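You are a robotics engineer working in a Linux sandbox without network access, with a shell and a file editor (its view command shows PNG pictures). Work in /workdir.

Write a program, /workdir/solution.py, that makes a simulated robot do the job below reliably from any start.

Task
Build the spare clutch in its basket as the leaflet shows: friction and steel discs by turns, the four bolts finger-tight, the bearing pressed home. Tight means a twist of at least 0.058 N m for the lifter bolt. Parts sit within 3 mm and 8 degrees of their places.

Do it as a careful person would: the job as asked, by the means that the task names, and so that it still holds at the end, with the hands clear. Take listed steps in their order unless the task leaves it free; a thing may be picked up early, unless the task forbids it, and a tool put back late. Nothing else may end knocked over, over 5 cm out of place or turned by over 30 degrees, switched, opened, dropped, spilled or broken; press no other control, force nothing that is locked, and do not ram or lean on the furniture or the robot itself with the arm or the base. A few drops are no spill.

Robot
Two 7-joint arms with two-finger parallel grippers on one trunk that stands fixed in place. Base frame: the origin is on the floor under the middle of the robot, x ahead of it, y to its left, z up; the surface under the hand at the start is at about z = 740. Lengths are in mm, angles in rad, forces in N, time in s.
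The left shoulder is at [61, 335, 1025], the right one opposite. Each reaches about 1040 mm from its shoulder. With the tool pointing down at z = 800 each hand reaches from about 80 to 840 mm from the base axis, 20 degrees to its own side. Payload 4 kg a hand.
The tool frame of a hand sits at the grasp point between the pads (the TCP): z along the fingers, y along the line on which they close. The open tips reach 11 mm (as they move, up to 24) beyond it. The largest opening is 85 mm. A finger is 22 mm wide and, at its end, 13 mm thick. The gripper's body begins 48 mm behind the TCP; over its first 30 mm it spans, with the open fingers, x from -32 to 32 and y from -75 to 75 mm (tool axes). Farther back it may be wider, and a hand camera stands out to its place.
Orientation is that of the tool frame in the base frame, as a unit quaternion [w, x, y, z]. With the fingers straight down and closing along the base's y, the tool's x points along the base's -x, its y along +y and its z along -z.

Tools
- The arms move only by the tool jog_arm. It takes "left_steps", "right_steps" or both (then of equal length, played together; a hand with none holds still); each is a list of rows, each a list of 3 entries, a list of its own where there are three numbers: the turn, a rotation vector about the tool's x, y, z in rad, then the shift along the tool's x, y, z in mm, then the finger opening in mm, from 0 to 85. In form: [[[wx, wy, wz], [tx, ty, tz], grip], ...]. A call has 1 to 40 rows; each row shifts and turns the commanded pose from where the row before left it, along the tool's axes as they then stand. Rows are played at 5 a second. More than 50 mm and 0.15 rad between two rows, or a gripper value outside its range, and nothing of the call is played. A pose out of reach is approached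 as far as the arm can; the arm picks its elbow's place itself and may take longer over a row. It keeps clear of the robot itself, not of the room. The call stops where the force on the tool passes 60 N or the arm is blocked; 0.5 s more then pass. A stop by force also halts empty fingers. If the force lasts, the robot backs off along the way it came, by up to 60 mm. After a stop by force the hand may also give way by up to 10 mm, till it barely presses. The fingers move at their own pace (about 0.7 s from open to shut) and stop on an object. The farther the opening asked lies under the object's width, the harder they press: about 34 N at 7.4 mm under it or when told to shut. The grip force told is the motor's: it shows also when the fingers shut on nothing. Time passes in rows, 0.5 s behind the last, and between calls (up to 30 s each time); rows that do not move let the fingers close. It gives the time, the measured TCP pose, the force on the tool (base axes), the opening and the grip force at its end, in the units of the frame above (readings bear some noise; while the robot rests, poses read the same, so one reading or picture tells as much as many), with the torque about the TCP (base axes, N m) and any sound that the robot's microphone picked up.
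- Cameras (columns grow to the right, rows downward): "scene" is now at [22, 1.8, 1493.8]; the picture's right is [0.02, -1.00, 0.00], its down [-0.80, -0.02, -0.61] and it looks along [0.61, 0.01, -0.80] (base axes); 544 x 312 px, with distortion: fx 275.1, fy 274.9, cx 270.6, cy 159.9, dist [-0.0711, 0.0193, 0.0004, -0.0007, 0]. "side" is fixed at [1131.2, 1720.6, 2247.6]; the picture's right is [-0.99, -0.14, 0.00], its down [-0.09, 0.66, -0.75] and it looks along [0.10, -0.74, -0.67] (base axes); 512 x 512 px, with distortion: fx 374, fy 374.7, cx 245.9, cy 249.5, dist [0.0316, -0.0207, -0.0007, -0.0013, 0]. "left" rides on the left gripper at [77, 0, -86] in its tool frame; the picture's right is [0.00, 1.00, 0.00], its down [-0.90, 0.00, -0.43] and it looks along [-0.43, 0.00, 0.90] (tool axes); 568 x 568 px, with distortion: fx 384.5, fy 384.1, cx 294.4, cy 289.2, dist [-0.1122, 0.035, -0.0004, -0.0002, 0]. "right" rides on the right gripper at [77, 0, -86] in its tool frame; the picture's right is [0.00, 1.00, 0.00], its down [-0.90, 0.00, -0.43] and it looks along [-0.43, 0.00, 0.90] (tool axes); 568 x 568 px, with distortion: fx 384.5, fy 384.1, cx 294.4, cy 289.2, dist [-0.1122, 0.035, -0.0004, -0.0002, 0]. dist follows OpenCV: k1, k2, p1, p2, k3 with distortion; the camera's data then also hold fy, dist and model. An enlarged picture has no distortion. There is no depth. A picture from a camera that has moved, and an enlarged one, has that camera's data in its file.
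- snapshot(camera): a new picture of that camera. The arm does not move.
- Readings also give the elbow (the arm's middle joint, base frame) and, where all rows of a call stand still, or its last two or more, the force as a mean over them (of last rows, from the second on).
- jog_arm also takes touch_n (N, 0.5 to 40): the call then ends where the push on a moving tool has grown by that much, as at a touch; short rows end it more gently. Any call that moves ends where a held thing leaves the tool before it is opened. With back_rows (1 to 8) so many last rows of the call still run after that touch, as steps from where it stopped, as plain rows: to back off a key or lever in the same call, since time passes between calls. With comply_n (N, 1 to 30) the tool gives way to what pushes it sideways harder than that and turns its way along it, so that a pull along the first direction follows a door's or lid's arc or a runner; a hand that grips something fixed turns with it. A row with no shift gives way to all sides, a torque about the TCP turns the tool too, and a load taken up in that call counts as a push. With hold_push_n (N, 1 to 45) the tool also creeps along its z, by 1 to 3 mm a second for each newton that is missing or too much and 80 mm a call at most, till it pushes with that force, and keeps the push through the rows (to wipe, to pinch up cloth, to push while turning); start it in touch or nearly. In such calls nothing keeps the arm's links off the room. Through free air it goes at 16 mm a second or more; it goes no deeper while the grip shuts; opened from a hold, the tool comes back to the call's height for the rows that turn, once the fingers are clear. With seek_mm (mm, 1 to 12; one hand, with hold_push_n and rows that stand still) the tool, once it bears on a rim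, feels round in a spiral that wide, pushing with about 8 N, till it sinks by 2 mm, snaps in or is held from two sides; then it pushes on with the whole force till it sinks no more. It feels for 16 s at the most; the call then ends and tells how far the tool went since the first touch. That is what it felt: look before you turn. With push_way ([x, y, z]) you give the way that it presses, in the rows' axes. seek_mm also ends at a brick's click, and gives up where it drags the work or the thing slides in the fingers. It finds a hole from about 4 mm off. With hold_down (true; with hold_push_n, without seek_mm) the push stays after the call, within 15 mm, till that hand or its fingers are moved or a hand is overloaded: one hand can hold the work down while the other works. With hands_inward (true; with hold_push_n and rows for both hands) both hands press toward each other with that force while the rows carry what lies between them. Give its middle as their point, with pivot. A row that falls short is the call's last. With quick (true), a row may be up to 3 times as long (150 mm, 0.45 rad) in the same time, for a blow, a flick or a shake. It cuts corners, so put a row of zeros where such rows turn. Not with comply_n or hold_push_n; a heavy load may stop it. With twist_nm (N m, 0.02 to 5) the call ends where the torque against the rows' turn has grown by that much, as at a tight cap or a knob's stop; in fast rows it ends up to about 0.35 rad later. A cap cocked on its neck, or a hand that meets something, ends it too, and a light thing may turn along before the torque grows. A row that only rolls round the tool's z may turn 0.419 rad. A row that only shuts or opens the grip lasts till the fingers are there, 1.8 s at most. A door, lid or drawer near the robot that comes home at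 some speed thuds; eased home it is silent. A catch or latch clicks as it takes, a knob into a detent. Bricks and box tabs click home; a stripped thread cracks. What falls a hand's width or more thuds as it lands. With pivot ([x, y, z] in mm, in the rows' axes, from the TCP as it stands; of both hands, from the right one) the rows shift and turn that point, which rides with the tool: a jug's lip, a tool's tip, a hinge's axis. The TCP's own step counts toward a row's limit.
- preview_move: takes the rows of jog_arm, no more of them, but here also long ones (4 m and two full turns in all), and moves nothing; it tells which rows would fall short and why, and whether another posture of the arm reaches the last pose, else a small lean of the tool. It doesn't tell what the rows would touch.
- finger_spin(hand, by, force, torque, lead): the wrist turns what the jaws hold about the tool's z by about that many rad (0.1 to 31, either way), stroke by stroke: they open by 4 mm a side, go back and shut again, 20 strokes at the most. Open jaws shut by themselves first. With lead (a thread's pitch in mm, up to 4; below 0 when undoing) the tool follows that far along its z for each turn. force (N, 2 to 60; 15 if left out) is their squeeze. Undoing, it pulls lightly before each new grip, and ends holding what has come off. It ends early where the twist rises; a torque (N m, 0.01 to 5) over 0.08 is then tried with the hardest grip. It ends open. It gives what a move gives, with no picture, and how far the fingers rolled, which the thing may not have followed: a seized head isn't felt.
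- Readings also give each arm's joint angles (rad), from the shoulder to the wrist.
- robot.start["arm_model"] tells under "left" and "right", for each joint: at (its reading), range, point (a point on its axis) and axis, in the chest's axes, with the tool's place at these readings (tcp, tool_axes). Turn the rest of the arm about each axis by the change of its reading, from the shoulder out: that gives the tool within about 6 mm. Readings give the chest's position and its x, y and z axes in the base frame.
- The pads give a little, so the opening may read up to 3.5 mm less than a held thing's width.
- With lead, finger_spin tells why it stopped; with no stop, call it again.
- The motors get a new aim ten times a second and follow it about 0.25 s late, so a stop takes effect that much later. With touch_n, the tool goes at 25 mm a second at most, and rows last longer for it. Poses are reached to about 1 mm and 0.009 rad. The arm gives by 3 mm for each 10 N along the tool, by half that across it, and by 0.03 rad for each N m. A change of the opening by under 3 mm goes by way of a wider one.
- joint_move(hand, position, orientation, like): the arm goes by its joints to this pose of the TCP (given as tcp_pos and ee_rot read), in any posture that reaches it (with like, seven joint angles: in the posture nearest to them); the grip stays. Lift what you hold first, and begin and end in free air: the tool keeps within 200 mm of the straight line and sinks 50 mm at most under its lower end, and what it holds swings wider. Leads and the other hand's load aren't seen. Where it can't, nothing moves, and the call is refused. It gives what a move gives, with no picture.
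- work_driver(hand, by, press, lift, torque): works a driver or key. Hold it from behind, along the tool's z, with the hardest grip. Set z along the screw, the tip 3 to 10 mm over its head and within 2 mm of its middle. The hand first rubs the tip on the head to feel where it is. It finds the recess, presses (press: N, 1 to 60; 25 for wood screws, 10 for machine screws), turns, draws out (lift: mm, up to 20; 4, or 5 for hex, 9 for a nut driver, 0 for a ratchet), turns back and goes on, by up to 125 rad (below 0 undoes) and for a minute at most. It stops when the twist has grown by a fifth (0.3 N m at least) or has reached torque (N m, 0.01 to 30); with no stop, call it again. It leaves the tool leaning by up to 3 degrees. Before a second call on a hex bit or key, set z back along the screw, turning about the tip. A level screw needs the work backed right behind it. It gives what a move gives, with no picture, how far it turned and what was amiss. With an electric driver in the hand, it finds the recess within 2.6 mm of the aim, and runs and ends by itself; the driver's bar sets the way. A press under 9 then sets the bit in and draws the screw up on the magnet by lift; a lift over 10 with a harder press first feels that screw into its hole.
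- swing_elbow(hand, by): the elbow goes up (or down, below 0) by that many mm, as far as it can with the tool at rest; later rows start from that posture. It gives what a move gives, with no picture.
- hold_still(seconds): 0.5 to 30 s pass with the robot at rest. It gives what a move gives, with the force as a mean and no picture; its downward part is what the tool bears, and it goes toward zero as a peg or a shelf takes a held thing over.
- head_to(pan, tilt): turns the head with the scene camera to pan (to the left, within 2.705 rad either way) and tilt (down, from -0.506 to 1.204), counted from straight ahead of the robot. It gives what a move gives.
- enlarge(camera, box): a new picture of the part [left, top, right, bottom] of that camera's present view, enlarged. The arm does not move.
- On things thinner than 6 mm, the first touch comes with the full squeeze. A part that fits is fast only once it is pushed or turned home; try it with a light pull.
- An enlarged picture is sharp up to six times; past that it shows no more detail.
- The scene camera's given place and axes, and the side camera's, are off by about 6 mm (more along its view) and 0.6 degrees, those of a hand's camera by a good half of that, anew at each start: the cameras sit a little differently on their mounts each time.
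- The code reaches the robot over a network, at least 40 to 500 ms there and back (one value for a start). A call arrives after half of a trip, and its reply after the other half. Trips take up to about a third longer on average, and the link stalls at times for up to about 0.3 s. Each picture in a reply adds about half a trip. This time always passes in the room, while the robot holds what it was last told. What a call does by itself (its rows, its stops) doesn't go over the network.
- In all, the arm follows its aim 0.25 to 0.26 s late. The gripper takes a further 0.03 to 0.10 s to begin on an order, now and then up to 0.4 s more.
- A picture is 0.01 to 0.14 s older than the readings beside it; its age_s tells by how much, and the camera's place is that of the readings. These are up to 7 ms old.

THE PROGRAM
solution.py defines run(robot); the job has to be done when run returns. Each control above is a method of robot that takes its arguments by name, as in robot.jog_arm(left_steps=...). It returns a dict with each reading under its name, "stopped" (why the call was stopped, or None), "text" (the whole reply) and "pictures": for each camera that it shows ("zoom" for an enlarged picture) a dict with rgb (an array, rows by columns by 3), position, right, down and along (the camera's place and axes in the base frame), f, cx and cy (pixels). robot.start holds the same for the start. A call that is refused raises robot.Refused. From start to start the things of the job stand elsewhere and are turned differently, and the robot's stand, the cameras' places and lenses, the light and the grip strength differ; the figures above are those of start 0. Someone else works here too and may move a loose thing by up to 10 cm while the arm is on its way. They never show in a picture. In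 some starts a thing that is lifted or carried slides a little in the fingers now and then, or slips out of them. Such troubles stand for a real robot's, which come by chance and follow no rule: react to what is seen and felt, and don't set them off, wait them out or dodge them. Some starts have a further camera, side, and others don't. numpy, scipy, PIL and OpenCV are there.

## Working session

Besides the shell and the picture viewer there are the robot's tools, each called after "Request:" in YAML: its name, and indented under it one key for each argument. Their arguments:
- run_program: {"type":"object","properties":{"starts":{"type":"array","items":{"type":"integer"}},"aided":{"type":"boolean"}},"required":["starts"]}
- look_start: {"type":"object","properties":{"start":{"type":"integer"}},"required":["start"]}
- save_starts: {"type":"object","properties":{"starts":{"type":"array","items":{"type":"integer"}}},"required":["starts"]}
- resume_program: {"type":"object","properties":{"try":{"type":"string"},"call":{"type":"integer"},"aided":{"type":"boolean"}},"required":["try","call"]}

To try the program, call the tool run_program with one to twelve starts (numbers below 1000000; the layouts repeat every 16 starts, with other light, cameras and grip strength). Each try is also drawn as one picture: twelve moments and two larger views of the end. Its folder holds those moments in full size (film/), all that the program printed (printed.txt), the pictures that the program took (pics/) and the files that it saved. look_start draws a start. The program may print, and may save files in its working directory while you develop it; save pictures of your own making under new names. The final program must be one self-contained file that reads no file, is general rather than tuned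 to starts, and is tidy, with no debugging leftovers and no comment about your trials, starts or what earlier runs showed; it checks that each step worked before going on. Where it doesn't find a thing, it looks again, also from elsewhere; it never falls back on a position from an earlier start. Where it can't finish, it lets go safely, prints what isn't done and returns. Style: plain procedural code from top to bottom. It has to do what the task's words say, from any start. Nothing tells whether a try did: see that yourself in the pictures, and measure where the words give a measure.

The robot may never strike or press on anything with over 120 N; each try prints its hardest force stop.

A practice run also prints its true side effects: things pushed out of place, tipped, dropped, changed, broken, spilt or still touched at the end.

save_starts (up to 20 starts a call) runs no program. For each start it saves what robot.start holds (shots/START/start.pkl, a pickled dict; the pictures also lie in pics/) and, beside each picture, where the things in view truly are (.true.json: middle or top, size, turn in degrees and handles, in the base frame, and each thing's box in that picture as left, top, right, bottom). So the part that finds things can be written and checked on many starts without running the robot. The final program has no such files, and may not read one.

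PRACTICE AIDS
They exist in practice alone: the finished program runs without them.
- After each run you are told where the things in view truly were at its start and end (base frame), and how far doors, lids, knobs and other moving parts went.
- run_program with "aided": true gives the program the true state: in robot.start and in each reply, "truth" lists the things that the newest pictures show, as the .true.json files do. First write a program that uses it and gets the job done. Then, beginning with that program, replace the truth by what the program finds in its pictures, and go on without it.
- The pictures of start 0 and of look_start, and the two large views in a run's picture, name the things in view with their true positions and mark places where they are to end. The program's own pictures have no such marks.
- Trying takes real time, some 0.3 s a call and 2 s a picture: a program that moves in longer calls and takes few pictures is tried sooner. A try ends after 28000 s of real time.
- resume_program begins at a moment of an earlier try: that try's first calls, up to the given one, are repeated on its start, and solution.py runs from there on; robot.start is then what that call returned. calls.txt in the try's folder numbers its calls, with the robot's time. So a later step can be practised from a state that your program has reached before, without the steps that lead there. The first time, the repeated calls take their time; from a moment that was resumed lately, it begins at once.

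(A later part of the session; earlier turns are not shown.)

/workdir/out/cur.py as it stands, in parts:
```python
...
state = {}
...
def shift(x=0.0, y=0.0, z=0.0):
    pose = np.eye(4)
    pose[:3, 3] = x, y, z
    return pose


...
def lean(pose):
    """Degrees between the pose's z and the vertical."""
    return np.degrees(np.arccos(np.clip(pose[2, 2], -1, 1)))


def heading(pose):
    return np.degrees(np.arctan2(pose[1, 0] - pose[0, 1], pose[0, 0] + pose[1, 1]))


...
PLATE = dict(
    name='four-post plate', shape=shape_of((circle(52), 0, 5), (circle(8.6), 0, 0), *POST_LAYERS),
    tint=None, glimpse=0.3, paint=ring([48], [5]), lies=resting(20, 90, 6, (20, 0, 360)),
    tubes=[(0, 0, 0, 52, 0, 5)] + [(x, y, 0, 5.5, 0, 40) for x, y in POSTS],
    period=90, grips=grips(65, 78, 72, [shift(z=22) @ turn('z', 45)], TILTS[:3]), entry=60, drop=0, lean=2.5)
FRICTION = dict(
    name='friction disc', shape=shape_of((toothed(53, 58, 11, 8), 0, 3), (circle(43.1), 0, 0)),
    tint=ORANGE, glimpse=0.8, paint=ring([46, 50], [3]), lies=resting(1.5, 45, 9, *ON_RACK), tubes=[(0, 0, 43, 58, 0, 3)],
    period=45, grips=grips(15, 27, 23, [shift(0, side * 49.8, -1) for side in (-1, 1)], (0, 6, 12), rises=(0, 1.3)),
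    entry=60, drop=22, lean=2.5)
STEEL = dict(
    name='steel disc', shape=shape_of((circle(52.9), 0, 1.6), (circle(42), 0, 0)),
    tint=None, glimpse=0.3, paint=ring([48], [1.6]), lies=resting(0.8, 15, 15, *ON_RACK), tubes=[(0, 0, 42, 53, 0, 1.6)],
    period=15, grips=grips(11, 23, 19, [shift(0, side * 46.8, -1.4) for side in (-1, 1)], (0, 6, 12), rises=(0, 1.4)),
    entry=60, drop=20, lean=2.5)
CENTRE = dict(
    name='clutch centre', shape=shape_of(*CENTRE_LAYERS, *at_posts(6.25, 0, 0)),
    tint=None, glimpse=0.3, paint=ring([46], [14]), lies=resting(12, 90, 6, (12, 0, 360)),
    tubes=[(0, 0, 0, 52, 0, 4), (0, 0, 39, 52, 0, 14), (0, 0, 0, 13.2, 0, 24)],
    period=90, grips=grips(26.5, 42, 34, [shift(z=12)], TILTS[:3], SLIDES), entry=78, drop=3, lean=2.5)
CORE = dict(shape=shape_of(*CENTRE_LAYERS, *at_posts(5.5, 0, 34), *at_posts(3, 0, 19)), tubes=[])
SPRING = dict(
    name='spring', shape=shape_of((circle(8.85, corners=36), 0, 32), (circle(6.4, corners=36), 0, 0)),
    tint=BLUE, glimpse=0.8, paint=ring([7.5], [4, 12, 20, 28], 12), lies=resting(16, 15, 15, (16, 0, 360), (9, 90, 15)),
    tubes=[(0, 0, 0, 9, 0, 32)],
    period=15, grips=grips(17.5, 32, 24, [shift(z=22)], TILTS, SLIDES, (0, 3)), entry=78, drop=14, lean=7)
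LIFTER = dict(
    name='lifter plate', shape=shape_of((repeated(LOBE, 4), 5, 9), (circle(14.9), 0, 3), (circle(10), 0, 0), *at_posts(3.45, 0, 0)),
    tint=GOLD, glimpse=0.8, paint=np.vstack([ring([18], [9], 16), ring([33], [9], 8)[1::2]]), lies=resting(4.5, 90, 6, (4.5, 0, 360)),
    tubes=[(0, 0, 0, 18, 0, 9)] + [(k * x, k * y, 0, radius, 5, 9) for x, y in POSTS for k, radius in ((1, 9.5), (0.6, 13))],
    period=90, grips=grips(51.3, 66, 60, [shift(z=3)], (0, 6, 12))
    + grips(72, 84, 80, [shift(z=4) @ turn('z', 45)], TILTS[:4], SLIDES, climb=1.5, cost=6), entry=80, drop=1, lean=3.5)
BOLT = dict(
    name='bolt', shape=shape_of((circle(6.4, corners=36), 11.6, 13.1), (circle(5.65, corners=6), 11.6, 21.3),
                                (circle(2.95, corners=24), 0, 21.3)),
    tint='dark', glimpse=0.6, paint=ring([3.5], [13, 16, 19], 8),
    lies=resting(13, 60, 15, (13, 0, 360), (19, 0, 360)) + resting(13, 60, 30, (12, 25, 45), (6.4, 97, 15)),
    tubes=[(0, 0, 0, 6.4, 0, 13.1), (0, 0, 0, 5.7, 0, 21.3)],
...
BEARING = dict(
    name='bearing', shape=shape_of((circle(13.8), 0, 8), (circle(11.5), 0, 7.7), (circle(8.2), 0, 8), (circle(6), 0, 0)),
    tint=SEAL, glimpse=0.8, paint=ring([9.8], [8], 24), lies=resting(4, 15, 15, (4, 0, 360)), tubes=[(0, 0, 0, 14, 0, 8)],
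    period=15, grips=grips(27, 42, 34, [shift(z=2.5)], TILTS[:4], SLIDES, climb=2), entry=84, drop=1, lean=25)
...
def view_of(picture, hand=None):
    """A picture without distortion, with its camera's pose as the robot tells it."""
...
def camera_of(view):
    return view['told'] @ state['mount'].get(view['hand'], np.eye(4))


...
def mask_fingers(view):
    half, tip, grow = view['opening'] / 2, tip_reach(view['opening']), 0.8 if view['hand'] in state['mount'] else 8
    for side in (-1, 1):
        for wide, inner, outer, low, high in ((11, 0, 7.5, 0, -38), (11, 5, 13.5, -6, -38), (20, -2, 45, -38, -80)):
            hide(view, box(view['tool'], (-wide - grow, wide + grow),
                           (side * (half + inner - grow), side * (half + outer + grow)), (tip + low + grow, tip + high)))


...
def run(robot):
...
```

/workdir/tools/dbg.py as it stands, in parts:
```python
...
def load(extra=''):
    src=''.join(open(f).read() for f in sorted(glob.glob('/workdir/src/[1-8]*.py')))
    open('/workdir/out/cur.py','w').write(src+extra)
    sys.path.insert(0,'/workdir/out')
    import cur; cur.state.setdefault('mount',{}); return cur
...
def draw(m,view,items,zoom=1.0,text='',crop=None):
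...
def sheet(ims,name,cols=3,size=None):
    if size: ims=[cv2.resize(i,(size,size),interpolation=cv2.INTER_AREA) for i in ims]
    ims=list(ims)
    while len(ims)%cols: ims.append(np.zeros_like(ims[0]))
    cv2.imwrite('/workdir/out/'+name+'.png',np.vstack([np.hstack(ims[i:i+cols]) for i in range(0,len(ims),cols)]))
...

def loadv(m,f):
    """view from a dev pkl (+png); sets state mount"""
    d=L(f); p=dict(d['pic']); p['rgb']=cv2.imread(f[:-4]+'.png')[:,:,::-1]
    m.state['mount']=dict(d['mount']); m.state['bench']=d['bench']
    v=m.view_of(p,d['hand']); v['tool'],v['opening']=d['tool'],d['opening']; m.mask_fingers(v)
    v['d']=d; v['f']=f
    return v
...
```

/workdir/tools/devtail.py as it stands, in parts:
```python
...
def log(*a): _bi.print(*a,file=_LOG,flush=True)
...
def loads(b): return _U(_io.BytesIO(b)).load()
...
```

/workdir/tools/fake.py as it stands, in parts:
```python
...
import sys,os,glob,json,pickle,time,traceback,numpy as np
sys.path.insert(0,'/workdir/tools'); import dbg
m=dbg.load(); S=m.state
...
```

```bash
cd /workdir && grep -n "^==" runs/015_start0/log.txt | cut -c1-60 | paste - - - ; sed -n '/== call.*PLATE/,$p' runs/015_start0/log.txt | head -135 | cut -c1-210
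```

```text
2:== call 0 t0 cpu4 calibrate 	22:== call 15 t54 cpu16 calibrate 	48:== call 34 t119 cpu36 install PLATE
79:== call 52 t159 cpu42 install FRICTION	148:== call 97 t246 cpu57 install STEEL	178:== call 114 t276 cpu64 install FRICTION
235:== call 152 t332 cpu70 install STEEL	264:== call 168 t362 cpu76 install FRICTION	354:== call 223 t508 cpu133 install CENTRE
418:== call 266 t586 cpu143 install SPRING	448:== call 282 t617 cpu147 install SPRING	480:== call 300 t650 cpu152 install SPRING
511:== call 317 t686 cpu159 install SPRING	542:== call 334 t720 cpu165 install LIFTER	572:== call 351 t754 cpu171 install BOLT
604:== call 370 t787 cpu176 install BOLT	642:== call 392 t826 cpu183 install BOLT	689:== call 420 t872 cpu189 install BOLT
719:== call 437 t904 cpu195 tighten 	738:== call 449 t1077 cpu196 tighten 	757:== call 461 t1266 cpu198 tighten 
777:== call 474 t1446 cpu199 tighten 	795:== call 485 t1593 cpu200 true_up 	796:== call 485 t1593 cpu200 install BEARING
== call 34 t119 cpu36 install PLATE
    35 127 jm r (487.2 -167.6 1036.4 h180.0 l0.3) w85.0/0 F[0 0 1] e[-0.3  0.4 -0.1]   
    36 pic v017
  notice -> PLA(484.5 -167.9 740.1 h73.4 l0.0)1.11 SPR(492.6 -268.1 740.1 h0.8 l0.0)1.01 SPR(434.7 -307.1 740.1 h-4.1 l0.0)1.09 BOL(582.0 -276.1 740.2 h10.6 l0.0)1.03 | 15
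  find -> PLATE (484.5 -167.9 740.1 h73.4 l0.0) T[[-0.6 -0.9] z[740.0, 780.0] y-17.0 t0]
  choose_grip -> right w65 c0.0 (484.4 -167.9 779.5 h-151.6 l0.0)
    37 134 jm r (484.2 -167.4 824.4 h-151.6 l0.1) w85.0/0 F[0 0 1] e[-0.3  0.5 -0.1]   
    38 136 jog r (484.3 -167.4 824.6 h-151.6 l0.1) w78.3/0 F[0 0 0]   
    39 pic v018
  closer -> PLATE (484.8 -167.8 739.8 h73.5 l0.2) 0.76 T[[-0.2 -0.7] z[740.0, 780.0] y-17.0 t0]
  choose_grip -> right w65 c0.0 (484.9 -167.7 779.3 h-151.5 l0.2)
    40 139 jm r (485.1 -168.0 783.0 h-151.6 l0.1) w78.3/0 F[ 0 -1  0] e[ 0.2 -0.3 -0.3] DQ0.10   
    41 141 jog r (485.2 -167.6 779.2 h-151.6 l0.1) w77.9/0 F[1 1 1]   
    42 142 jog r (485.5 -167.5 779.4 h-151.6 l0.0) w65.1/33 F[ 0  0 -1]   
  pick -> right
    43 144 jog r (485.0 -168.2 835.4 h-151.6 l0.1) w65.1/34 F[ 0  1 -2]   
    44 147 jm r (535.3 19.5 873.7 h-135.0 l0.2) w65.1/34 F[ 1  1 -2] e[-0.  -0.1 -0.1]   
    45 148 jm r (535.0 19.2 852.9 h-135.0 l0.2) w65.1/34 F[ 0  0 -2] e[-0.3 -0.4 -0.9]   
    46 pic v019
  check_hold (534.5 18.8 813.3 h90.0 l0.2)
  check_hold -> (534.6 18.9 813.6 h90.2 l0.4) [ 0.4  0.  -0.3 -0.  -0.4 -0.2]0.71 [ 0.4  0.  -0.5  0.  -0.3 -0.2]0.71 T[[-0.2 -1.1] z[814.0, 854.0] y0.0 t0]
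    47 150 jm r (535.3 19.8 842.3 h-135.0 l0.5) w65.1/34 F[ 0  0 -2] e[ 0.3  0.4 -0.3]   
    48 151 jm r (535.4 19.6 842.6 h-135.0 l0.5) w65.1/34 F[0 0 0] e[0.4 0.2 0. ]   
    49 156 jog r (535.7 19.6 817.4 h-135.0 l0.3) w65.1/34 F[0 1 1]   
    50 157 jog r (535.3 19.0 815.5 h-135.0 l0.3) w72.4/0 F[0 0 0]   
  set_down -> (534.9 19.2 778.2 h90.1 l0.0)
    51 159 jog r (535.4 21.3 865.9 h-135.0 l0.3) w72.4/0 F[0 0 0]   
    52 pic v020
  best_turn -> PLATE (535.5 18.9 777.4 h90.2 l0.3) 0.75 T[[ 0.6 -1.1] z[778.0, 818.0] y0.0 t0]
  likeness -> PLATE 1.00
  inspect -> (535.5 18.9 777.4 h90.2 l0.3) seat (534.9 19.2 778.2 h90.1 l0.0) in=True
== call 52 t159 cpu42 install FRICTION
    53 163 jm r (329.7 -329.8 969.9 h-149.9 l0.3) w72.4/0 F[0 0 0] e[-0.3  0.2 -0.3]   
    54 166 jm l (603.9 292.3 1031.3 h-149.9 l19.7) w85.1/0 F[2 0 0] e[ 0.6  0.1 -0.2]   
    55 pic v021
  notice -> FRI(684.8 339.2 751.5 h10.3 l0.0)0.97 FRI(684.7 194.3 751.9 h28.0 l0.0)0.99 STE(508.6 387.6 747.2 h89.6 l8.4)1.13 | 15
  find -> FRICTION (684.8 339.2 751.5 h10.3 l0.0) T[[-0.2 -0.8] z[752.0, 755.0] y-68.0 t0]
  choose_grip -> left w15 c0.0 (693.8 290.2 774.5 h-169.7 l0.0)
    56 172 jm l (693.3 290.2 819.6 h-169.7 l0.3) w85.1/0 F[0 0 0] e[-0.5  0.   0.1]   
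    57 174 jog l (693.3 290.5 819.9 h-169.7 l0.2) w26.6/0 F[0 0 1]   
    58 pic v022
  closer -> FRICTION (684.7 339.4 751.7 h22.0 l0.0) 0.71 T[[-0.3 -0.6] z[752.0, 755.0] y-68.0 t0]
  choose_grip -> left w15 c4.1 (701.0 292.3 775.8 h-158.0 l6.0)
    59 178 jm l (701.1 292.3 820.1 h-157.9 l6.1) w26.6/0 F[ 0  0 -1] e[0.1 0.  0.6] DQ0.17   
    60 180 jm l (700.3 292.6 779.7 h-158.1 l6.1) w26.6/0 F[0 0 1] e[-0.7  0.3 -0.1]   
    61 181 jog l (701.7 292.8 775.9 h-158.1 l6.1) w26.6/0 F[0 1 0]   
    62 182 jm l (701.6 292.8 776.0 h-158.1 l6.1) w26.6/0 F[1 1 1] e[0.6 0.5 0.1]   
    63 183 jm l (701.6 292.8 775.9 h-158.1 l6.1) w26.6/0 F[0 0 0] e[0.6 0.5 0. ]   
    64 184 jm l (701.6 292.7 775.9 h-158.1 l6.1) w26.6/0 F[0 0 0] e[0.6 0.4 0. ]   
    65 186 jog l (700.6 292.8 776.0 h-158.1 l6.1) w16.4/34 F[-2  0  0]   
  pick -> left
    66 187 jog l (700.9 290.3 820.1 h-158.1 l6.1) w16.4/34 F[ 0  0 -1]   
    67 190 jm l (532.5 -30.2 875.8 h-179.8 l6.1) w16.4/34 F[ 0  1 -1] e[0.2 0.4 0.2]   
    68 191 jm l (532.3 -31.0 855.7 h-179.8 l6.1) w16.4/34 F[-1  1  0] e[ 0.  -0.4  0.1]   
    69 pic v023
  check_hold (534.8 18.9 831.5 h0.2 l0.2)
  check_hold -> (534.0 18.5 831.5 h1.3 l0.2) [ 0.1  0.4  0.1  0.1  0.  -1. ]0.68 [ 0.4  0.5  0.4  0.4 -0.1 -1.5]0.68 T[[ 0.  -0.5] z[832.0, 835.0] y-88.0 t0]
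    70 193 jm l (532.0 -30.3 827.3 h179.2 l6.2) w16.4/33 F[0 1 0] e[-0.1 -0.1 -0.3]   
    71 196 jog l (532.2 -30.6 814.4 h178.6 l6.2) w16.4/34 F[2 1 4]   
    72 197 jog l (530.1 -30.8 857.0 h179.2 l6.1) w15.0/34 F[0 0 0]   
    73 199 jm l (532.0 -29.9 855.1 h179.2 l6.2) w15.0/34 F[0 0 0] e[-0.1  0.3 -0.5]   
    74 pic v024
  check_hold (534.7 19.5 830.8 h0.2 l0.3)
  TROUBLE in check_hold the friction disc has slipped
PRINT Trying again: the friction disc has slipped.
    75 203 jm l (700.6 293.1 839.8 h-158.2 l5.9) w14.6/34 F[ 1 -1  0] e[ 0.   0.3 -0.2]   
    76 204 jm l (700.8 292.6 819.8 h-158.3 l6.0) w14.6/34 F[0 0 0] e[ 0.2 -0.2 -0.2]   
    77 208 jog l (699.0 293.3 778.9 h-158.3 l6.0) w0.0/28 F[1 0 2] STOP stopped in row 15 (left hand): the force on the tool changed by as much as was asked  
    78 210 jog l (700.1 292.3 778.8 h-158.3 l5.8) w26.8/0 F[-1  0  1]   
    79 212 jog l (699.5 292.1 818.7 h-158.3 l6.0) w26.8/0 F[ 0 -1  0]   
    80 214 jm l (593.6 170.2 1032.3 h-164.9 l20.0) w26.8/0 F[ 0 -1  0] e[-0.3  0.2  0.4]   
    81 pic v025
  notice -> FRI(684.8 194.2 751.8 h27.9 l0.0)1.06 FRI(672.2 317.0 751.6 h28.7 l0.0)0.86 FRI(684.7 49.8 751.8 h33.8 l0.0)0.94 | 16
  find -> FRICTION (684.8 194.2 751.8 h27.9 l0.0) T[[-0.2 -0.8] z[752.0, 755.0] y-62.0 t0]
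  choose_grip -> left w15 c4.1 (672.6 145.9 775.9 h162.9 l6.0)
    82 222 jm l (672.5 145.2 820.1 h162.9 l6.1) w26.8/0 F[1 0 1] e[-0.1 -0.7 -0.8]   
    83 pic v026
  closer -> FRICTION (685.0 194.2 751.8 h27.9 l0.1) 0.70 T[[ 0.  -0.8] z[752.0, 755.0] y-62.0 t0]
  choose_grip -> left w15 c5.6 (675.2 145.1 775.5 h162.9 l12.0)
    84 227 jm l (675.0 144.6 820.5 h162.9 l11.8) w26.8/0 F[0 1 0] e[-0.2 -0.5 -0.4] DQ0.28   
    85 228 jm l (674.4 145.2 779.0 h163.0 l12.1) w26.8/0 F[0 0 0] e[-0.8  0.1 -0.5]   
    86 230 jog l (674.5 145.3 775.5 h163.0 l11.9) w26.8/0 F[0 0 0]   
    87 231 jm l (674.6 145.3 775.6 h163.0 l11.9) w26.8/0 F[0 0 0] e[-0.6  0.2  0.1]   
    88 232 jog l (675.0 144.8 775.6 h162.9 l11.8) w14.9/34 F[0 0 1]   
  pick -> left
    89 234 jog l (676.2 145.5 820.0 h163.0 l11.9) w14.9/34 F[-1  0  0]   
    90 237 jm l (539.9 -31.2 875.6 h-179.9 l12.0) w14.9/34 F[0 0 0] e[ 0.  -0.6  0.5]   
    91 238 jm l (540.0 -30.7 854.6 h-179.9 l12.0) w14.9/34 F[ 0 -1  1] e[ 0.1 -0.1 -0.5]   
    92 pic v027
  check_hold (535.0 19.0 830.6 h45.1 l0.1)
  check_hold -> (534.7 19.3 831.3 h45.2 l0.3) [-0.3 -0.2 -0.3  0.4  0.1 -0.1]0.69 [-0.2 -0.  -0.9  0.1  0.  -0. ]0.71 T[[-0.3 -0.7] z[832.0, 835.0] y-45.0 t0]
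    93 240 jm l (539.8 -30.5 827.1 h180.0 l12.2) w14.9/34 F[0 0 0] e[-0.3  0.2  0.3]   
    94 243 jog l (540.6 -30.9 815.1 h180.0 l12.2) w14.9/33 F[ 0 -1 -2]   
    95 244 jog l (540.7 -30.9 815.4 h180.0 l12.2) w22.8/0 F[-1  0 -1]   
  set_down -> (534.9 19.2 783.2 h45.1 l0.0)
    96 246 jog l (540.3 -30.3 866.0 h180.0 l12.2) w22.8/0 F[-1  1  0]   
    97 pic v028
  best_turn -> FRICTION (535.3 18.5 782.7 h44.8 l0.2) 0.57 T[[ 0.3 -0.5] z[783.0, 786.0] y-45.0 t0]
  likeness -> FRICTION 0.75
  inspect -> (535.3 18.5 782.7 h44.8 l0.2) seat (534.9 19.2 783.2 h45.1 l0.0) in=True
== call 97 t246 cpu57 install STEEL
    98 249 jm l (509.7 176.4 1032.1 h165.2 l0.2) w22.8/0 F[ 0  0 -1] e[0.3 0.  0.2]   
    99 pic v029
  notice -> STE(506.1 177.3 752.4 h-1.2 l0.0)1.15 | 15
  find -> STEEL (506.1 177.3 752.4 h-1.2 l0.0) T[[ 0.1 -0.7] z[752.0, 754.0] y-91.0 t0]
  choose_grip -> left w11 c0.0 (519.2 222.2 775.0 h163.8 l0.0)
    100 256 jm l (519.5 222.3 820.2 h163.6 l0.1) w22.8/0 F[-1  0  0] e[0.3 0.1 0.2]   
    101 pic v030
  closer -> STEEL (506.3 177.4 751.9 h45.3 l0.2) 0.64 T[[ 0.3 -0.6] z[752.0, 754.0] y-91.0 t0]
  choose_grip -> left w11 c0.0 (518.1 222.6 774.6 h165.3 l0.2)
    102 259 jm l (518.1 223.1 778.7 h165.3 l0.3) w22.8/0 F[ 0 -1 -1] e[-0.   0.5  0.1] DQ0.11   
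    103 261 jog l (518.7 222.3 774.5 h165.3 l0.4) w22.8/0 F[0 2 0]   
    104 262 jm l (518.5 222.2 774.2 h165.3 l0.4) w22.8/0 F[0 0 1] e[ 0.4 -0.4 -0.3]   
    105 263 jog l (518.6 222.3 774.2 h165.3 l0.3) w9.4/34 F[0 0 0]   
  pick -> left
    106 265 jog l (517.8 223.0 818.3 h165.3 l0.4) w9.4/34 F[0 1 0]   
    107 267 jm l (535.4 65.6 897.1 h-179.9 l0.2) w9.4/34 F[0 0 0] e[ 0.  -0.4 -0.4]   
    108 269 jm l (535.3 66.1 852.8 h-179.9 l0.2) w9.4/34 F[0 0 0] e[-0.1  0.1  0.3]   
    109 pic v031
  check_hold (534.9 19.4 830.4 h60.1 l0.2)
  check_hold -> (536.3 18.7 833.4 h60.9 l1.9) [-0.1  0.2 -0.1 -0.2 -0.   0.4]0.19 [ 1.   0.6 -3.3  0.9  0.  -0.7]0.51 [ 0.8  0.8 -4.4  1.7  0.2 -0.8]0.56 T[[0.3 0.6] z[830.0, 832.0] y-75.0 t0]
    110 272 jm l (534.8 67.2 826.6 h179.3 l1.7) w9.4/34 F[0 1 0] e[ 0.2 -0.  -0.4]   
    111 273 jog l (534.4 66.8 824.1 h179.2 l1.7) w9.4/34 F[ 1  1 -1]   
    112 274 jog l (534.3 66.8 824.1 h179.2 l1.7) w18.7/0 F[0 0 0]   
  set_down -> (534.9 19.2 786.2 h60.1 l0.0)
    113 276 jog l (534.5 66.8 873.6 h179.3 l1.7) w18.7/0 F[ 0  0 -1]   
    114 pic v032
  best_turn -> STEEL (533.9 19.8 785.1 h59.2 l0.3) 0.54 T[[-0.1 -1.2] z[786.0, 788.0] y-76.0 t0]
  likeness -> FRICTION 0.00
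  inspect -> (533.9 19.8 785.1 h59.2 l0.3) seat (534.9 19.2 786.2 h60.1 l0.0) in=True
== call 114 t276 cpu64 install FRICTION
    115 278 jm l (594.1 74.7 1031.8 h165.1 l20.0) w18.7/0 F[ 0  0 -1] e[ 0.2  0.5 -0. ]   
    116 pic v033
  notice -> FRI(685.2 49.3 751.5 h0.7 l0.0)0.99 | 14
  find -> FRICTION (685.2 49.3 751.5 h0.7 l0.0) T[[ 0.2 -0.7] z[752.0, 755.0] y-56.0 t0]
```

```bash
cd /workdir && python - <<'E'
import re
s=open('tools/dbg.py').read()
a=s.index('def loadv')
s=s[:a]+'''def loads(m,f):
    K={k:getattr(m,k) for k in 'BASKET PLATE FRICTION STEEL CENTRE CORE SPRING LIFTER BOLT BEARING'.split()}
    class U(pickle.Unpickler):
        def persistent_load(s,k): return K.get(k)
    return U(open(f,'rb')).load()
def loadv(m,f):
    """view from a dev pkl (+png); sets the state as it then was"""
    d=loads(m,f); p=dict(d['pic']); p['rgb']=cv2.imread(f[:-4]+'.png')[:,:,::-1]
    if 'state' in d: m.state.update(d['state'])
    else: m.state['mount']=dict(d['mount']); m.state['bench']=d['bench']; m.state['bias']={h:np.zeros(3) for h in m.HANDS}
    v=m.view_of(p,d['hand']); v['tool'],v['opening']=d['tool'],d['opening']; v['told']=m.shift(*m.state['bias'][d['hand']])@v['told']; m.mask_fingers(v)
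    v['d']=d; v['f']=f
    return v
def V(m,run,n): return loadv(m,'/workdir/runs/%s/v%03d.pkl'%(run,n))
def baked(m,f):
    """view with the mount baked into told"""
    v=loadv(m,f); v['told']=m.camera_of(v); v['hand']=None; return v
def ps(m,P): return '(%.1f %.1f %.1f h%.1f l%.1f)'%(*P[:3,3],m.heading(P) if P[2,2]>0 else m.heading(P@m.DOWN),min(m.lean(P),180-m.lean(P)))
'''
open('tools/dbg.py','w').write(s)
E
cat > tools/sv.py <<'E'
"""sv.py cols size run:n ... -> out/a.png ; held part drawn if suffix h"""
import sys,cv2,numpy as np; sys.path.insert(0,'/workdir/tools'); import dbg
cols,size=int(sys.argv[1]),int(sys.argv[2]); ims=[]; m=None; run=None
for a in sys.argv[3:]:
    if ':' in a: run,a=a.split(':')
    if a[-1] in 'hb':
        m=m or dbg.load(); v=dbg.V(m,run,int(a[:-1])); it=[]
        H=m.state['held'].get(v['hand'])
        if a[-1]=='h' and H: it=[(H['part']['shape'],v['tool']@H['in hand'])]
        if a[-1]=='b': it=[(t['part']['shape'],t['pose']) for t in m.state['built'][-1:]]
        im=dbg.draw(m,v,it,size/v['image'].shape[0])
    else: im=cv2.imread('/workdir/runs/%s/v%03d.png'%(run,int(a)))
    im=cv2.resize(im,(size,size),interpolation=cv2.INTER_AREA); cv2.putText(im,run[-7:]+':'+a,(3,14),0,0.45,(0,255,255),1); ims.append(im)
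dbg.sheet(ims,'a',cols)
E
python tools/sv.py 3 520 015_start0:22 23h 24h 27h 28 31h; sed -n '/== call 168/,/== call 266/p' runs/015_start0/log.txt | grep -v "notice\|pic v\|likeness" | cut -c1-200 | awk 'NR<32 || NR>62'
```

```text
== call 168 t362 cpu76 install FRICTION
    169 366 jm l (674.0 323.8 1047.0 h-105.0 l0.1) w19.0/0 F[ 0 -1 -1] e[0.1 0.1 0. ]   
  find -> FRICTION (671.9 316.8 751.4 h28.6 l0.0) T[[-0.1 -1.2] z[751.0, 755.0] y-50.0 t0]
  choose_grip -> left w15 c5.6 (691.4 270.7 775.2 h-151.4 l12.0)
    171 373 jm l (691.5 270.5 819.9 h-151.3 l11.8) w19.0/0 F[0 0 0] e[ 0.1 -0.2 -0.3]   
    172 374 jog l (691.5 270.7 820.0 h-151.2 l12.3) w27.2/0 F[-1  0  0]   
  closer -> FRICTION (672.0 316.7 751.2 h40.4 l0.0) 0.73 T[[ 0.  -1.3] z[751.0, 755.0] y-50.0 t0]
  choose_grip -> left w15 c4.1 (622.2 318.2 775.3 h-94.6 l6.0)
    174 381 jm l (621.8 318.4 820.4 h-94.6 l6.1) w27.2/0 F[0 0 0] e[-0.4  0.2  0.1]   
  closer -> FRICTION (671.9 316.7 751.4 h40.4 l0.0) 0.72 T[[-0.1 -1.3] z[751.0, 755.0] y-50.0 t0]
  choose_grip -> left w15 c4.1 (622.1 318.2 775.6 h-94.6 l6.0)
    176 386 jm l (621.7 318.1 779.1 h-94.6 l6.1) w27.2/0 F[0 0 0] e[-0.4 -0.1 -0.5]   
    177 388 jog l (622.2 318.1 776.0 h-94.6 l6.1) w27.2/0 F[ 0 -1  0]   
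    178 389 jog l (622.1 318.2 776.3 h-94.6 l6.1) w14.8/34 F[ 0 -1  2]   
  pick -> left
    179 391 jog l (621.8 317.9 822.7 h-94.6 l6.1) w0.1/27 F[1 0 0] STOP stopped in row 4 (left hand): the held thing left the tool  
  TROUBLE in travel the left hand was stopped as it rose: stopped in row 4 (left hand): the held thing left the tool; the commanded pose is now the measured one
PRINT Trying again: the left hand was stopped as it rose: stopped in row 4 (left hand): the held thing left the tool; the commanded pose is now the measured one.
    180 393 jog l (621.9 317.9 822.7 h-94.6 l6.1) w26.8/0 F[ 0 -1  0]   
    181 395 jm l (525.8 348.5 1035.7 h-105.1 l0.2) w26.8/0 F[1 0 0] e[ 0.  -0.5  0.4]   
    183 405 jm l (526.9 94.7 1035.8 h-119.9 l0.2) w26.8/0 F[0 1 0] e[-0.4 -0.4  0.5]   
    185 414 jm l (329.9 370.0 970.2 h-119.7 l0.3) w26.8/0 F[0 0 1] e[-0.1  0.  -0. ] DQ0.14   
    186 417 jm r (676.7 -197.8 999.1 h-165.2 l30.0) w72.4/0 F[0 0 0] e[ 0.1  0.1 -0.5]   
    188 424 jm r (527.5 -158.2 1035.1 h-120.1 l0.3) w72.4/0 F[0 0 0] e[-0.1 -0.  -0.2]   
    190 432 jm r (718.2 -416.3 1019.2 h-179.9 l19.8) w72.4/0 F[0 0 0] e[ 0.5 -0.9 -0.6]   
    192 442 jm r (530.2 -413.2 1035.3 h-165.1 l0.0) w72.4/0 F[0 0 0] e[-0.1  1.3  0. ]   
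    194 452 jm r (329.7 -330.1 970.3 h-120.1 l0.2) w72.4/0 F[ 0 -1  1] e[-0.3 -0.1  0.1] DQ0.11   
    195 456 jm l (656.4 391.4 946.3 h-59.9 l10.0) w26.8/0 F[-1 -1  1] e[-0.5 -0.3 -0.6]   
  find -> FRICTION (671.6 313.2 751.5 h28.7 l0.0) T[[-0.4 -0.8] z[751.0, 755.0] y-49.0 t0]
  choose_grip -> left w15 c3.0 (690.3 359.5 774.0 h-16.3 l12.0)
    197 464 jm l (690.8 359.8 819.1 h-16.4 l12.1) w26.8/0 F[0 0 0] e[0.5 0.3 0.1]   
    222 508 jog l (485.7 16.5 872.5 h-88.4 l5.6) w23.7/0 F[-1  0  1]   
  best_turn -> FRICTION (535.1 18.9 792.1 h45.2 l0.3) 0.66 T[[ 0.1 -1.1] z[792.0, 795.0] y-45.0 t0]
  inspect -> (535.1 18.9 792.1 h45.2 l0.3) seat (534.9 19.2 792.2 h45.1 l0.0) in=True
== call 223 t508 cpu133 install CENTRE
    224 512 jm l (329.2 370.6 970.4 h-60.1 l0.3) w23.1/0 F[ 1  0 -1] e[-0.8  0.6  0.2] DQ0.13   
    225 517 jm r (639.5 -121.8 1028.0 h-29.9 l0.0) w72.4/0 F[1 0 0] e[-0.   0.1 -0. ]   
  find -> CENTRE (642.0 -123.9 739.8 h21.3 l0.0) T[[-1.  -0.9] z[740.0, 764.0] y21.0 t0]
  choose_grip -> right w26 c0.0 (642.0 -123.9 775.3 h-68.7 l0.0)
    227 525 jm r (642.7 -124.3 820.2 h-68.9 l0.2) w72.4/0 F[0 0 0] e[ 0.7 -0.4 -0.2]   
    228 527 jog r (642.6 -123.9 820.1 h-68.8 l0.2) w42.5/0 F[ 0  0 -1]   
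  closer -> CENTRE (642.5 -123.8 739.5 h21.3 l0.0) 0.69 T[[-0.5 -0.8] z[740.0, 764.0] y21.0 t0]
  choose_grip -> right w26 c0.0 (642.5 -123.8 775.1 h-68.7 l0.0)
    230 532 jm r (642.9 -123.7 778.9 h-68.8 l0.0) w42.5/0 F[0 0 0] e[ 0.4  0.  -0.2]   
    231 534 jog r (642.9 -123.5 775.3 h-68.8 l0.2) w42.5/0 F[ 0 -1  0]   
    232 535 jog r (643.0 -123.5 775.7 h-68.8 l0.2) w26.7/34 F[0 0 0]   
  pick -> right
    233 536 jog r (643.0 -124.1 835.9 h-68.8 l0.2) w26.7/33 F[-1  0 -2]   
    234 540 jm r (535.3 19.3 897.4 h-89.8 l0.1) w26.7/34 F[ 1 -1 -1] e[-0.2  0.4  0. ]   
    235 541 jm r (535.7 19.3 853.2 h-89.8 l0.2) w26.7/34 F[0 0 2] e[0.2 0.4 0.8]   
  check_hold (535.8 19.2 817.0 h0.2 l0.2)
  check_hold -> (535.9 19.6 817.2 h0.4 l0.7) [ 0.1  0.2 -0.2  0.1  0.7 -0.3]0.67 [ 0.2  0.2 -0.3  0.3  0.8 -0.2]0.67 T[[-0.1 -0.6] z[817.0, 843.0] y0.0 t1]
    237 543 jm r (534.9 19.2 856.9 h-89.8 l0.5) w26.7/34 F[ 0  1 -2] e[-0.4  0.2 -0.3]   
    238 544 jm r (535.2 19.2 857.1 h-89.8 l0.6) w26.7/34 F[-1  0 -1] e[-0.1  0.2 -0.1]   
    239 546 jog r (535.7 18.9 853.2 h-89.8 l0.6) w26.7/34 F[0 0 0] STOP stopped in row 6 (right hand): the force on the tool changed by as much as was asked  
    240 547 jog r (535.3 19.1 857.9 h-89.8 l0.6) w26.7/34 F[ 0  0 -2]   
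    241 548 jm r (535.5 19.2 853.1 h-89.8 l0.5) w26.7/33 F[ 0 -1  1] e[0.2 0.2 0.9]   
  check_hold (535.6 19.2 817.1 h0.4 l0.2)
  check_hold -> (535.3 19.2 817.2 h0.5 l0.9) [-0.1 -0.3 -0.1  0.1  0.7 -0.1]0.65 [-0.1 -0.3 -0.1  0.3  1.2  0. ]0.67 T[[ 0.3 -0.9] z[816.0, 843.0] y0.0 t1]
    243 550 jm r (536.3 19.8 856.8 h-90.2 l1.4) w26.7/34 F[ 0  1 -1] e[ 0.7  0.4 -0.3]   
    244 551 jm r (536.3 19.3 857.3 h-90.2 l1.4) w26.7/34 F[ 0  0 -2] e[ 0.7 -0.1  0.2]   
    245 552 jm r (536.2 19.3 857.3 h-90.2 l1.4) w26.7/34 F[ 0  0 -2] e[ 0.6 -0.1  0.2]   
    246 554 jog r (536.1 19.3 853.5 h-90.2 l1.2) w26.7/34 F[1 0 0] STOP stopped in row 6 (right hand): the force on the tool changed by as much as was asked  
    247 555 jog r (536.0 19.3 857.3 h-90.1 l1.1) w26.7/34 F[ 0  0 -1]   
    248 556 jm r (535.8 19.1 853.2 h-90.2 l1.2) w26.7/34 F[0 0 0] e[ 0.2 -0.3  1.1]   
  check_hold (535.8 18.7 817.3 h0.2 l0.2)
  check_hold -> (535.9 18.9 817.1 h0.3 l1.0) [-0.   0.2  0.2  0.1  0.8 -0.1]0.64 [-0.1  0.2  0.3  0.3  1.4 -0. ]0.66 T[[-0.1 -0.3] z[816.0, 843.0] y0.0 t2]
    250 559 jm r (536.4 19.9 856.4 h-90.2 l2.0) w26.7/33 F[ 0  0 -2] e[ 0.1  0.2 -0.9]   
    251 560 jm r (536.7 19.8 857.2 h-90.2 l2.0) w26.7/34 F[ 0  0 -1] e[ 0.4  0.1 -0.1]   
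    252 562 jog r (536.0 19.9 853.1 h-90.2 l2.0) w26.7/34 F[-1  0  1] STOP stopped in row 7 (right hand): the force on the tool changed by as much as was asked  
    253 563 jog r (535.6 19.6 857.3 h-90.2 l2.0) w26.7/34 F[ 1  1 -1]   
    254 564 jm r (535.9 19.5 853.2 h-90.2 l2.0) w26.7/33 F[-1 -1  1] e[ 0.5 -0.2  0.9]   
  check_hold (535.9 18.8 817.1 h0.3 l0.3)
  check_hold -> (535.9 19.5 817.0 h0.2 l1.0) [0.4 0.  0.1 0.  0.8 0.1]0.67 [ 0.4  0.   0.1 -0.   0.9  0.1]0.67 T[[-0.  -0.8] z[817.0, 843.0] y0.0 t1]
    256 566 jm r (535.6 20.8 856.5 h-90.1 l3.1) w26.7/34 F[ 0  1 -1] e[ 0.2  0.3 -0.9]   
    257 567 jm r (535.6 20.6 857.5 h-90.1 l3.1) w26.7/34 F[ 1  0 -1] e[0.2 0.1 0.1]   
    258 572 jog r (535.6 20.5 831.7 h-90.1 l3.1) w26.7/34 F[-1  0 -2] STOP stopped in row 20 (right hand): the force on the tool changed by as much as was asked  
    259 573 jog r (536.3 20.1 857.2 h-90.2 l3.0) w26.7/34 F[ 1  0 -1]   
    260 574 jm r (535.4 19.9 852.3 h-90.2 l2.9) w26.7/34 F[ 0  1 -1] e[ 0.   0.3 -0.1]   
  check_hold (535.6 19.3 816.1 h0.2 l0.1)
  check_hold -> (535.7 19.0 816.2 h0.2 l0.0) [-0.3  0.2 -0.1  0.1 -0.1  0. ]0.67 [-0.3  0.2 -0.1  0.1 -0.1  0. ]0.67 T[[-0.3 -1. ] z[817.0, 841.0] y0.0 t0]
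    262 576 jm r (534.5 19.7 856.9 h-90.1 l3.0) w26.7/34 F[ 0  1 -1] e[ 0.2 -0.1 -0.5]   
    263 583 jog r (535.0 20.8 819.9 h-90.1 l3.0) w26.7/34 F[0 0 0] STOP stopped in row 27 (right hand): the force on the tool changed by as much as was asked  
    264 584 jog r (534.7 20.7 820.0 h-90.1 l3.0) w34.4/0 F[0 0 0]   
  set_down -> (535.5 18.9 784.2 h0.2 l0.0)
    265 586 jog r (534.4 19.7 869.9 h-90.1 l2.9) w34.4/0 F[ 1 -1  0]   
  best_turn -> CENTRE (535.0 19.7 784.1 h0.2 l0.1) 0.62 T[[ 0.  -0.3] z[784.0, 808.0] y0.0 t0]
  inspect -> (535.0 19.7 784.1 h0.2 l0.1) seat (535.5 18.9 784.2 h0.2 l0.0) in=True
== call 266 t586 cpu143 install SPRING
```

View /workdir/out/a.png

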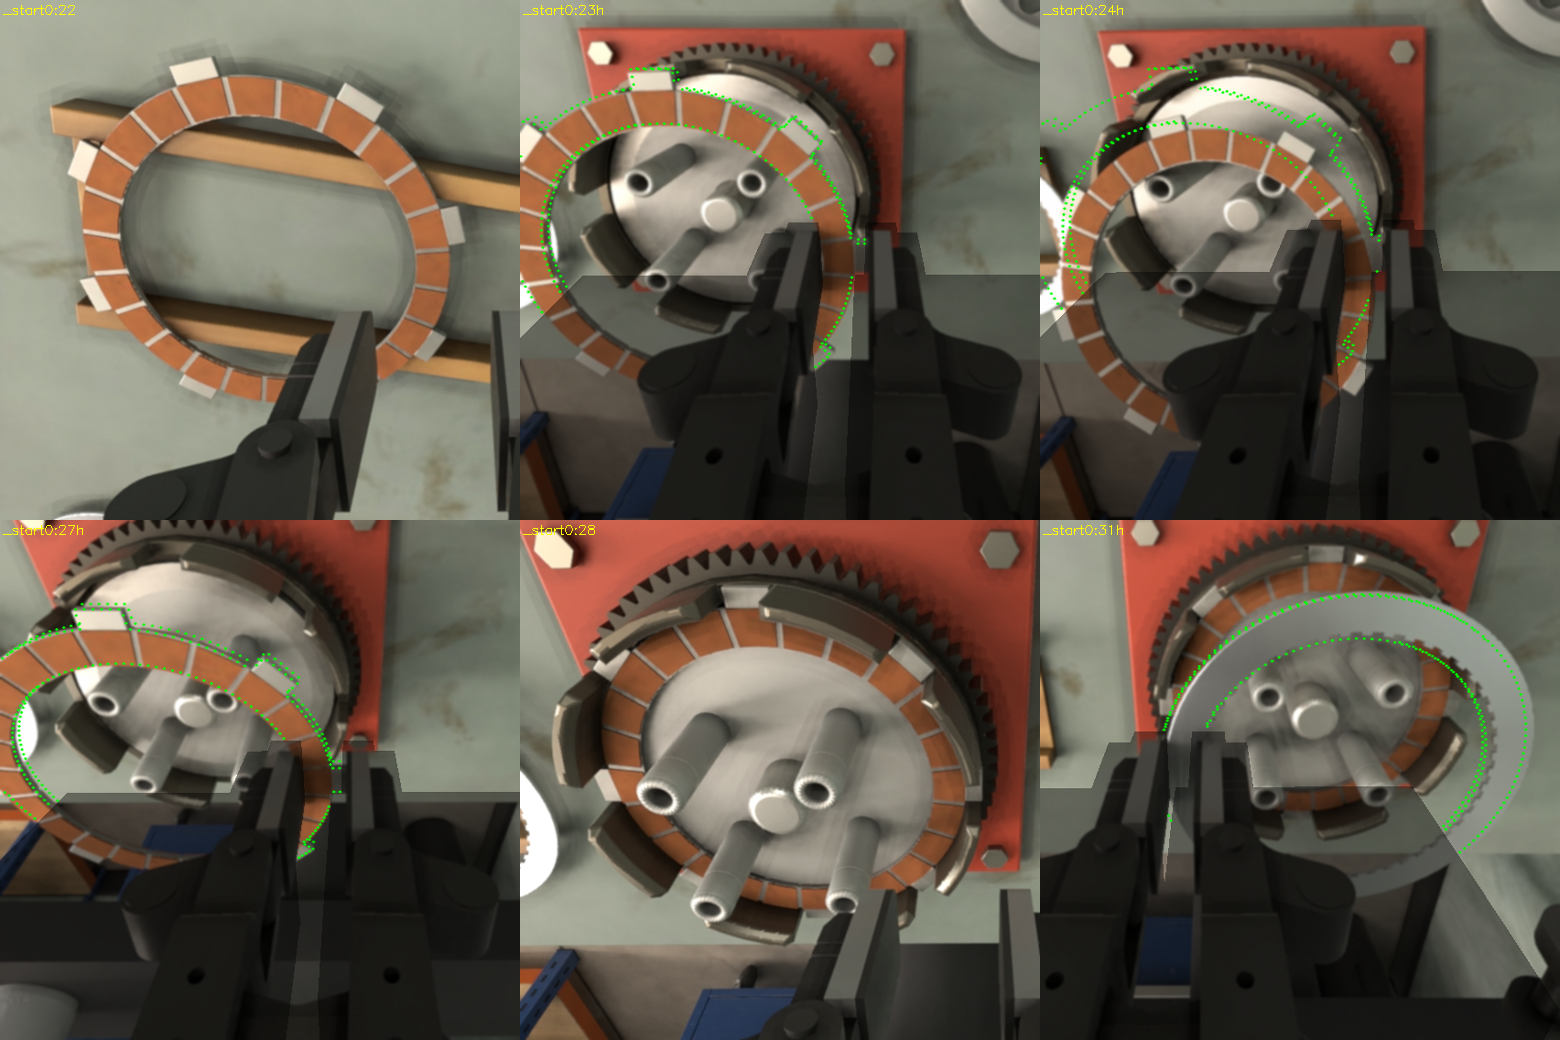

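```bash
cd /workdir && cat > tools/lg.sh <<'E'
#!/bin/sh
# lg.sh run fromcall tocall
awk -v a=$2 -v b=$3 '{ if ($1 ~ /^[0-9]+$/) n=$1; if ($1=="==") n=$3+0.5; if (n>=a && n<=b) print }' /workdir/runs/$1/log.txt | grep -v "likeness" | sed 's/stopped in row/row/; s/the force on the tool changed by as much as was asked/touch/; s/ (left hand)//; s/ (right hand)//; s/^  *//' | cut -c1-${4:-190}
E
chmod +x tools/lg.sh; for r in 3 10; do grep "^==" runs/015_start$r/log.txt | cut -c4-50 | paste - - - -; done; grep -h "jog.* w[0-9.]*/3[0-9]" runs/015_start*/log.txt | awk '{print $9}' | sort | uniq -c | sort -k2 | awk '{printf "%s:%s ",$2,$1}'; echo; grep -n "install FRICTION" runs/015_start3/log.txt
```

```text
call 0 t0 cpu3 calibrate 	call 15 t50 cpu13 calibrate 	call 34 t120 cpu36 install PLATE	call 51 t158 cpu41 install FRICTION
call 85 t254 cpu80 install STEEL	call 105 t289 cpu85 install FRICTION	call 131 t344 cpu97 install STEEL	call 148 t382 cpu110 install FRICTION
call 0 t0 cpu3 calibrate 	call 15 t51 cpu17 calibrate 	call 34 t118 cpu39 install PLATE	call 51 t156 cpu47 install FRICTION
call 80 t200 cpu56 install STEEL	call 98 t232 cpu63 install FRICTION	call 115 t262 cpu70 install STEEL	call 133 t297 cpu78 install FRICTION
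call 191 t429 cpu127 install CENTRE	call 211 t474 cpu141 install SPRING	call 228 t501 cpu146 install SPRING	call 246 t538 cpu157 install SPRING
call 262 t570 cpu165 install SPRING	call 281 t603 cpu170 install LIFTER		
l0.0):1 l0.1):6 l0.2):9 l0.3):7 l0.4):5 l0.6):2 l0.9):4 l1.0):2 l1.1):1 l1.2):1 l1.7):2 l1.9):2 l11.8):1 l11.9):1 l12.2):1 l2.0):2 l2.1):1 l3.0):2 l3.1):1 l35.9):1 l36.1):1 l36.7):1 l5.6):3 l5.7):1 l5.8):5 l5.9):5 l6.0):5 l6.1):4 l6.2):1 l8.8):2 
78:== call 51 t158 cpu41 install FRICTION
165:== call 105 t289 cpu85 install FRICTION
238:== call 148 t382 cpu110 install FRICTION
```

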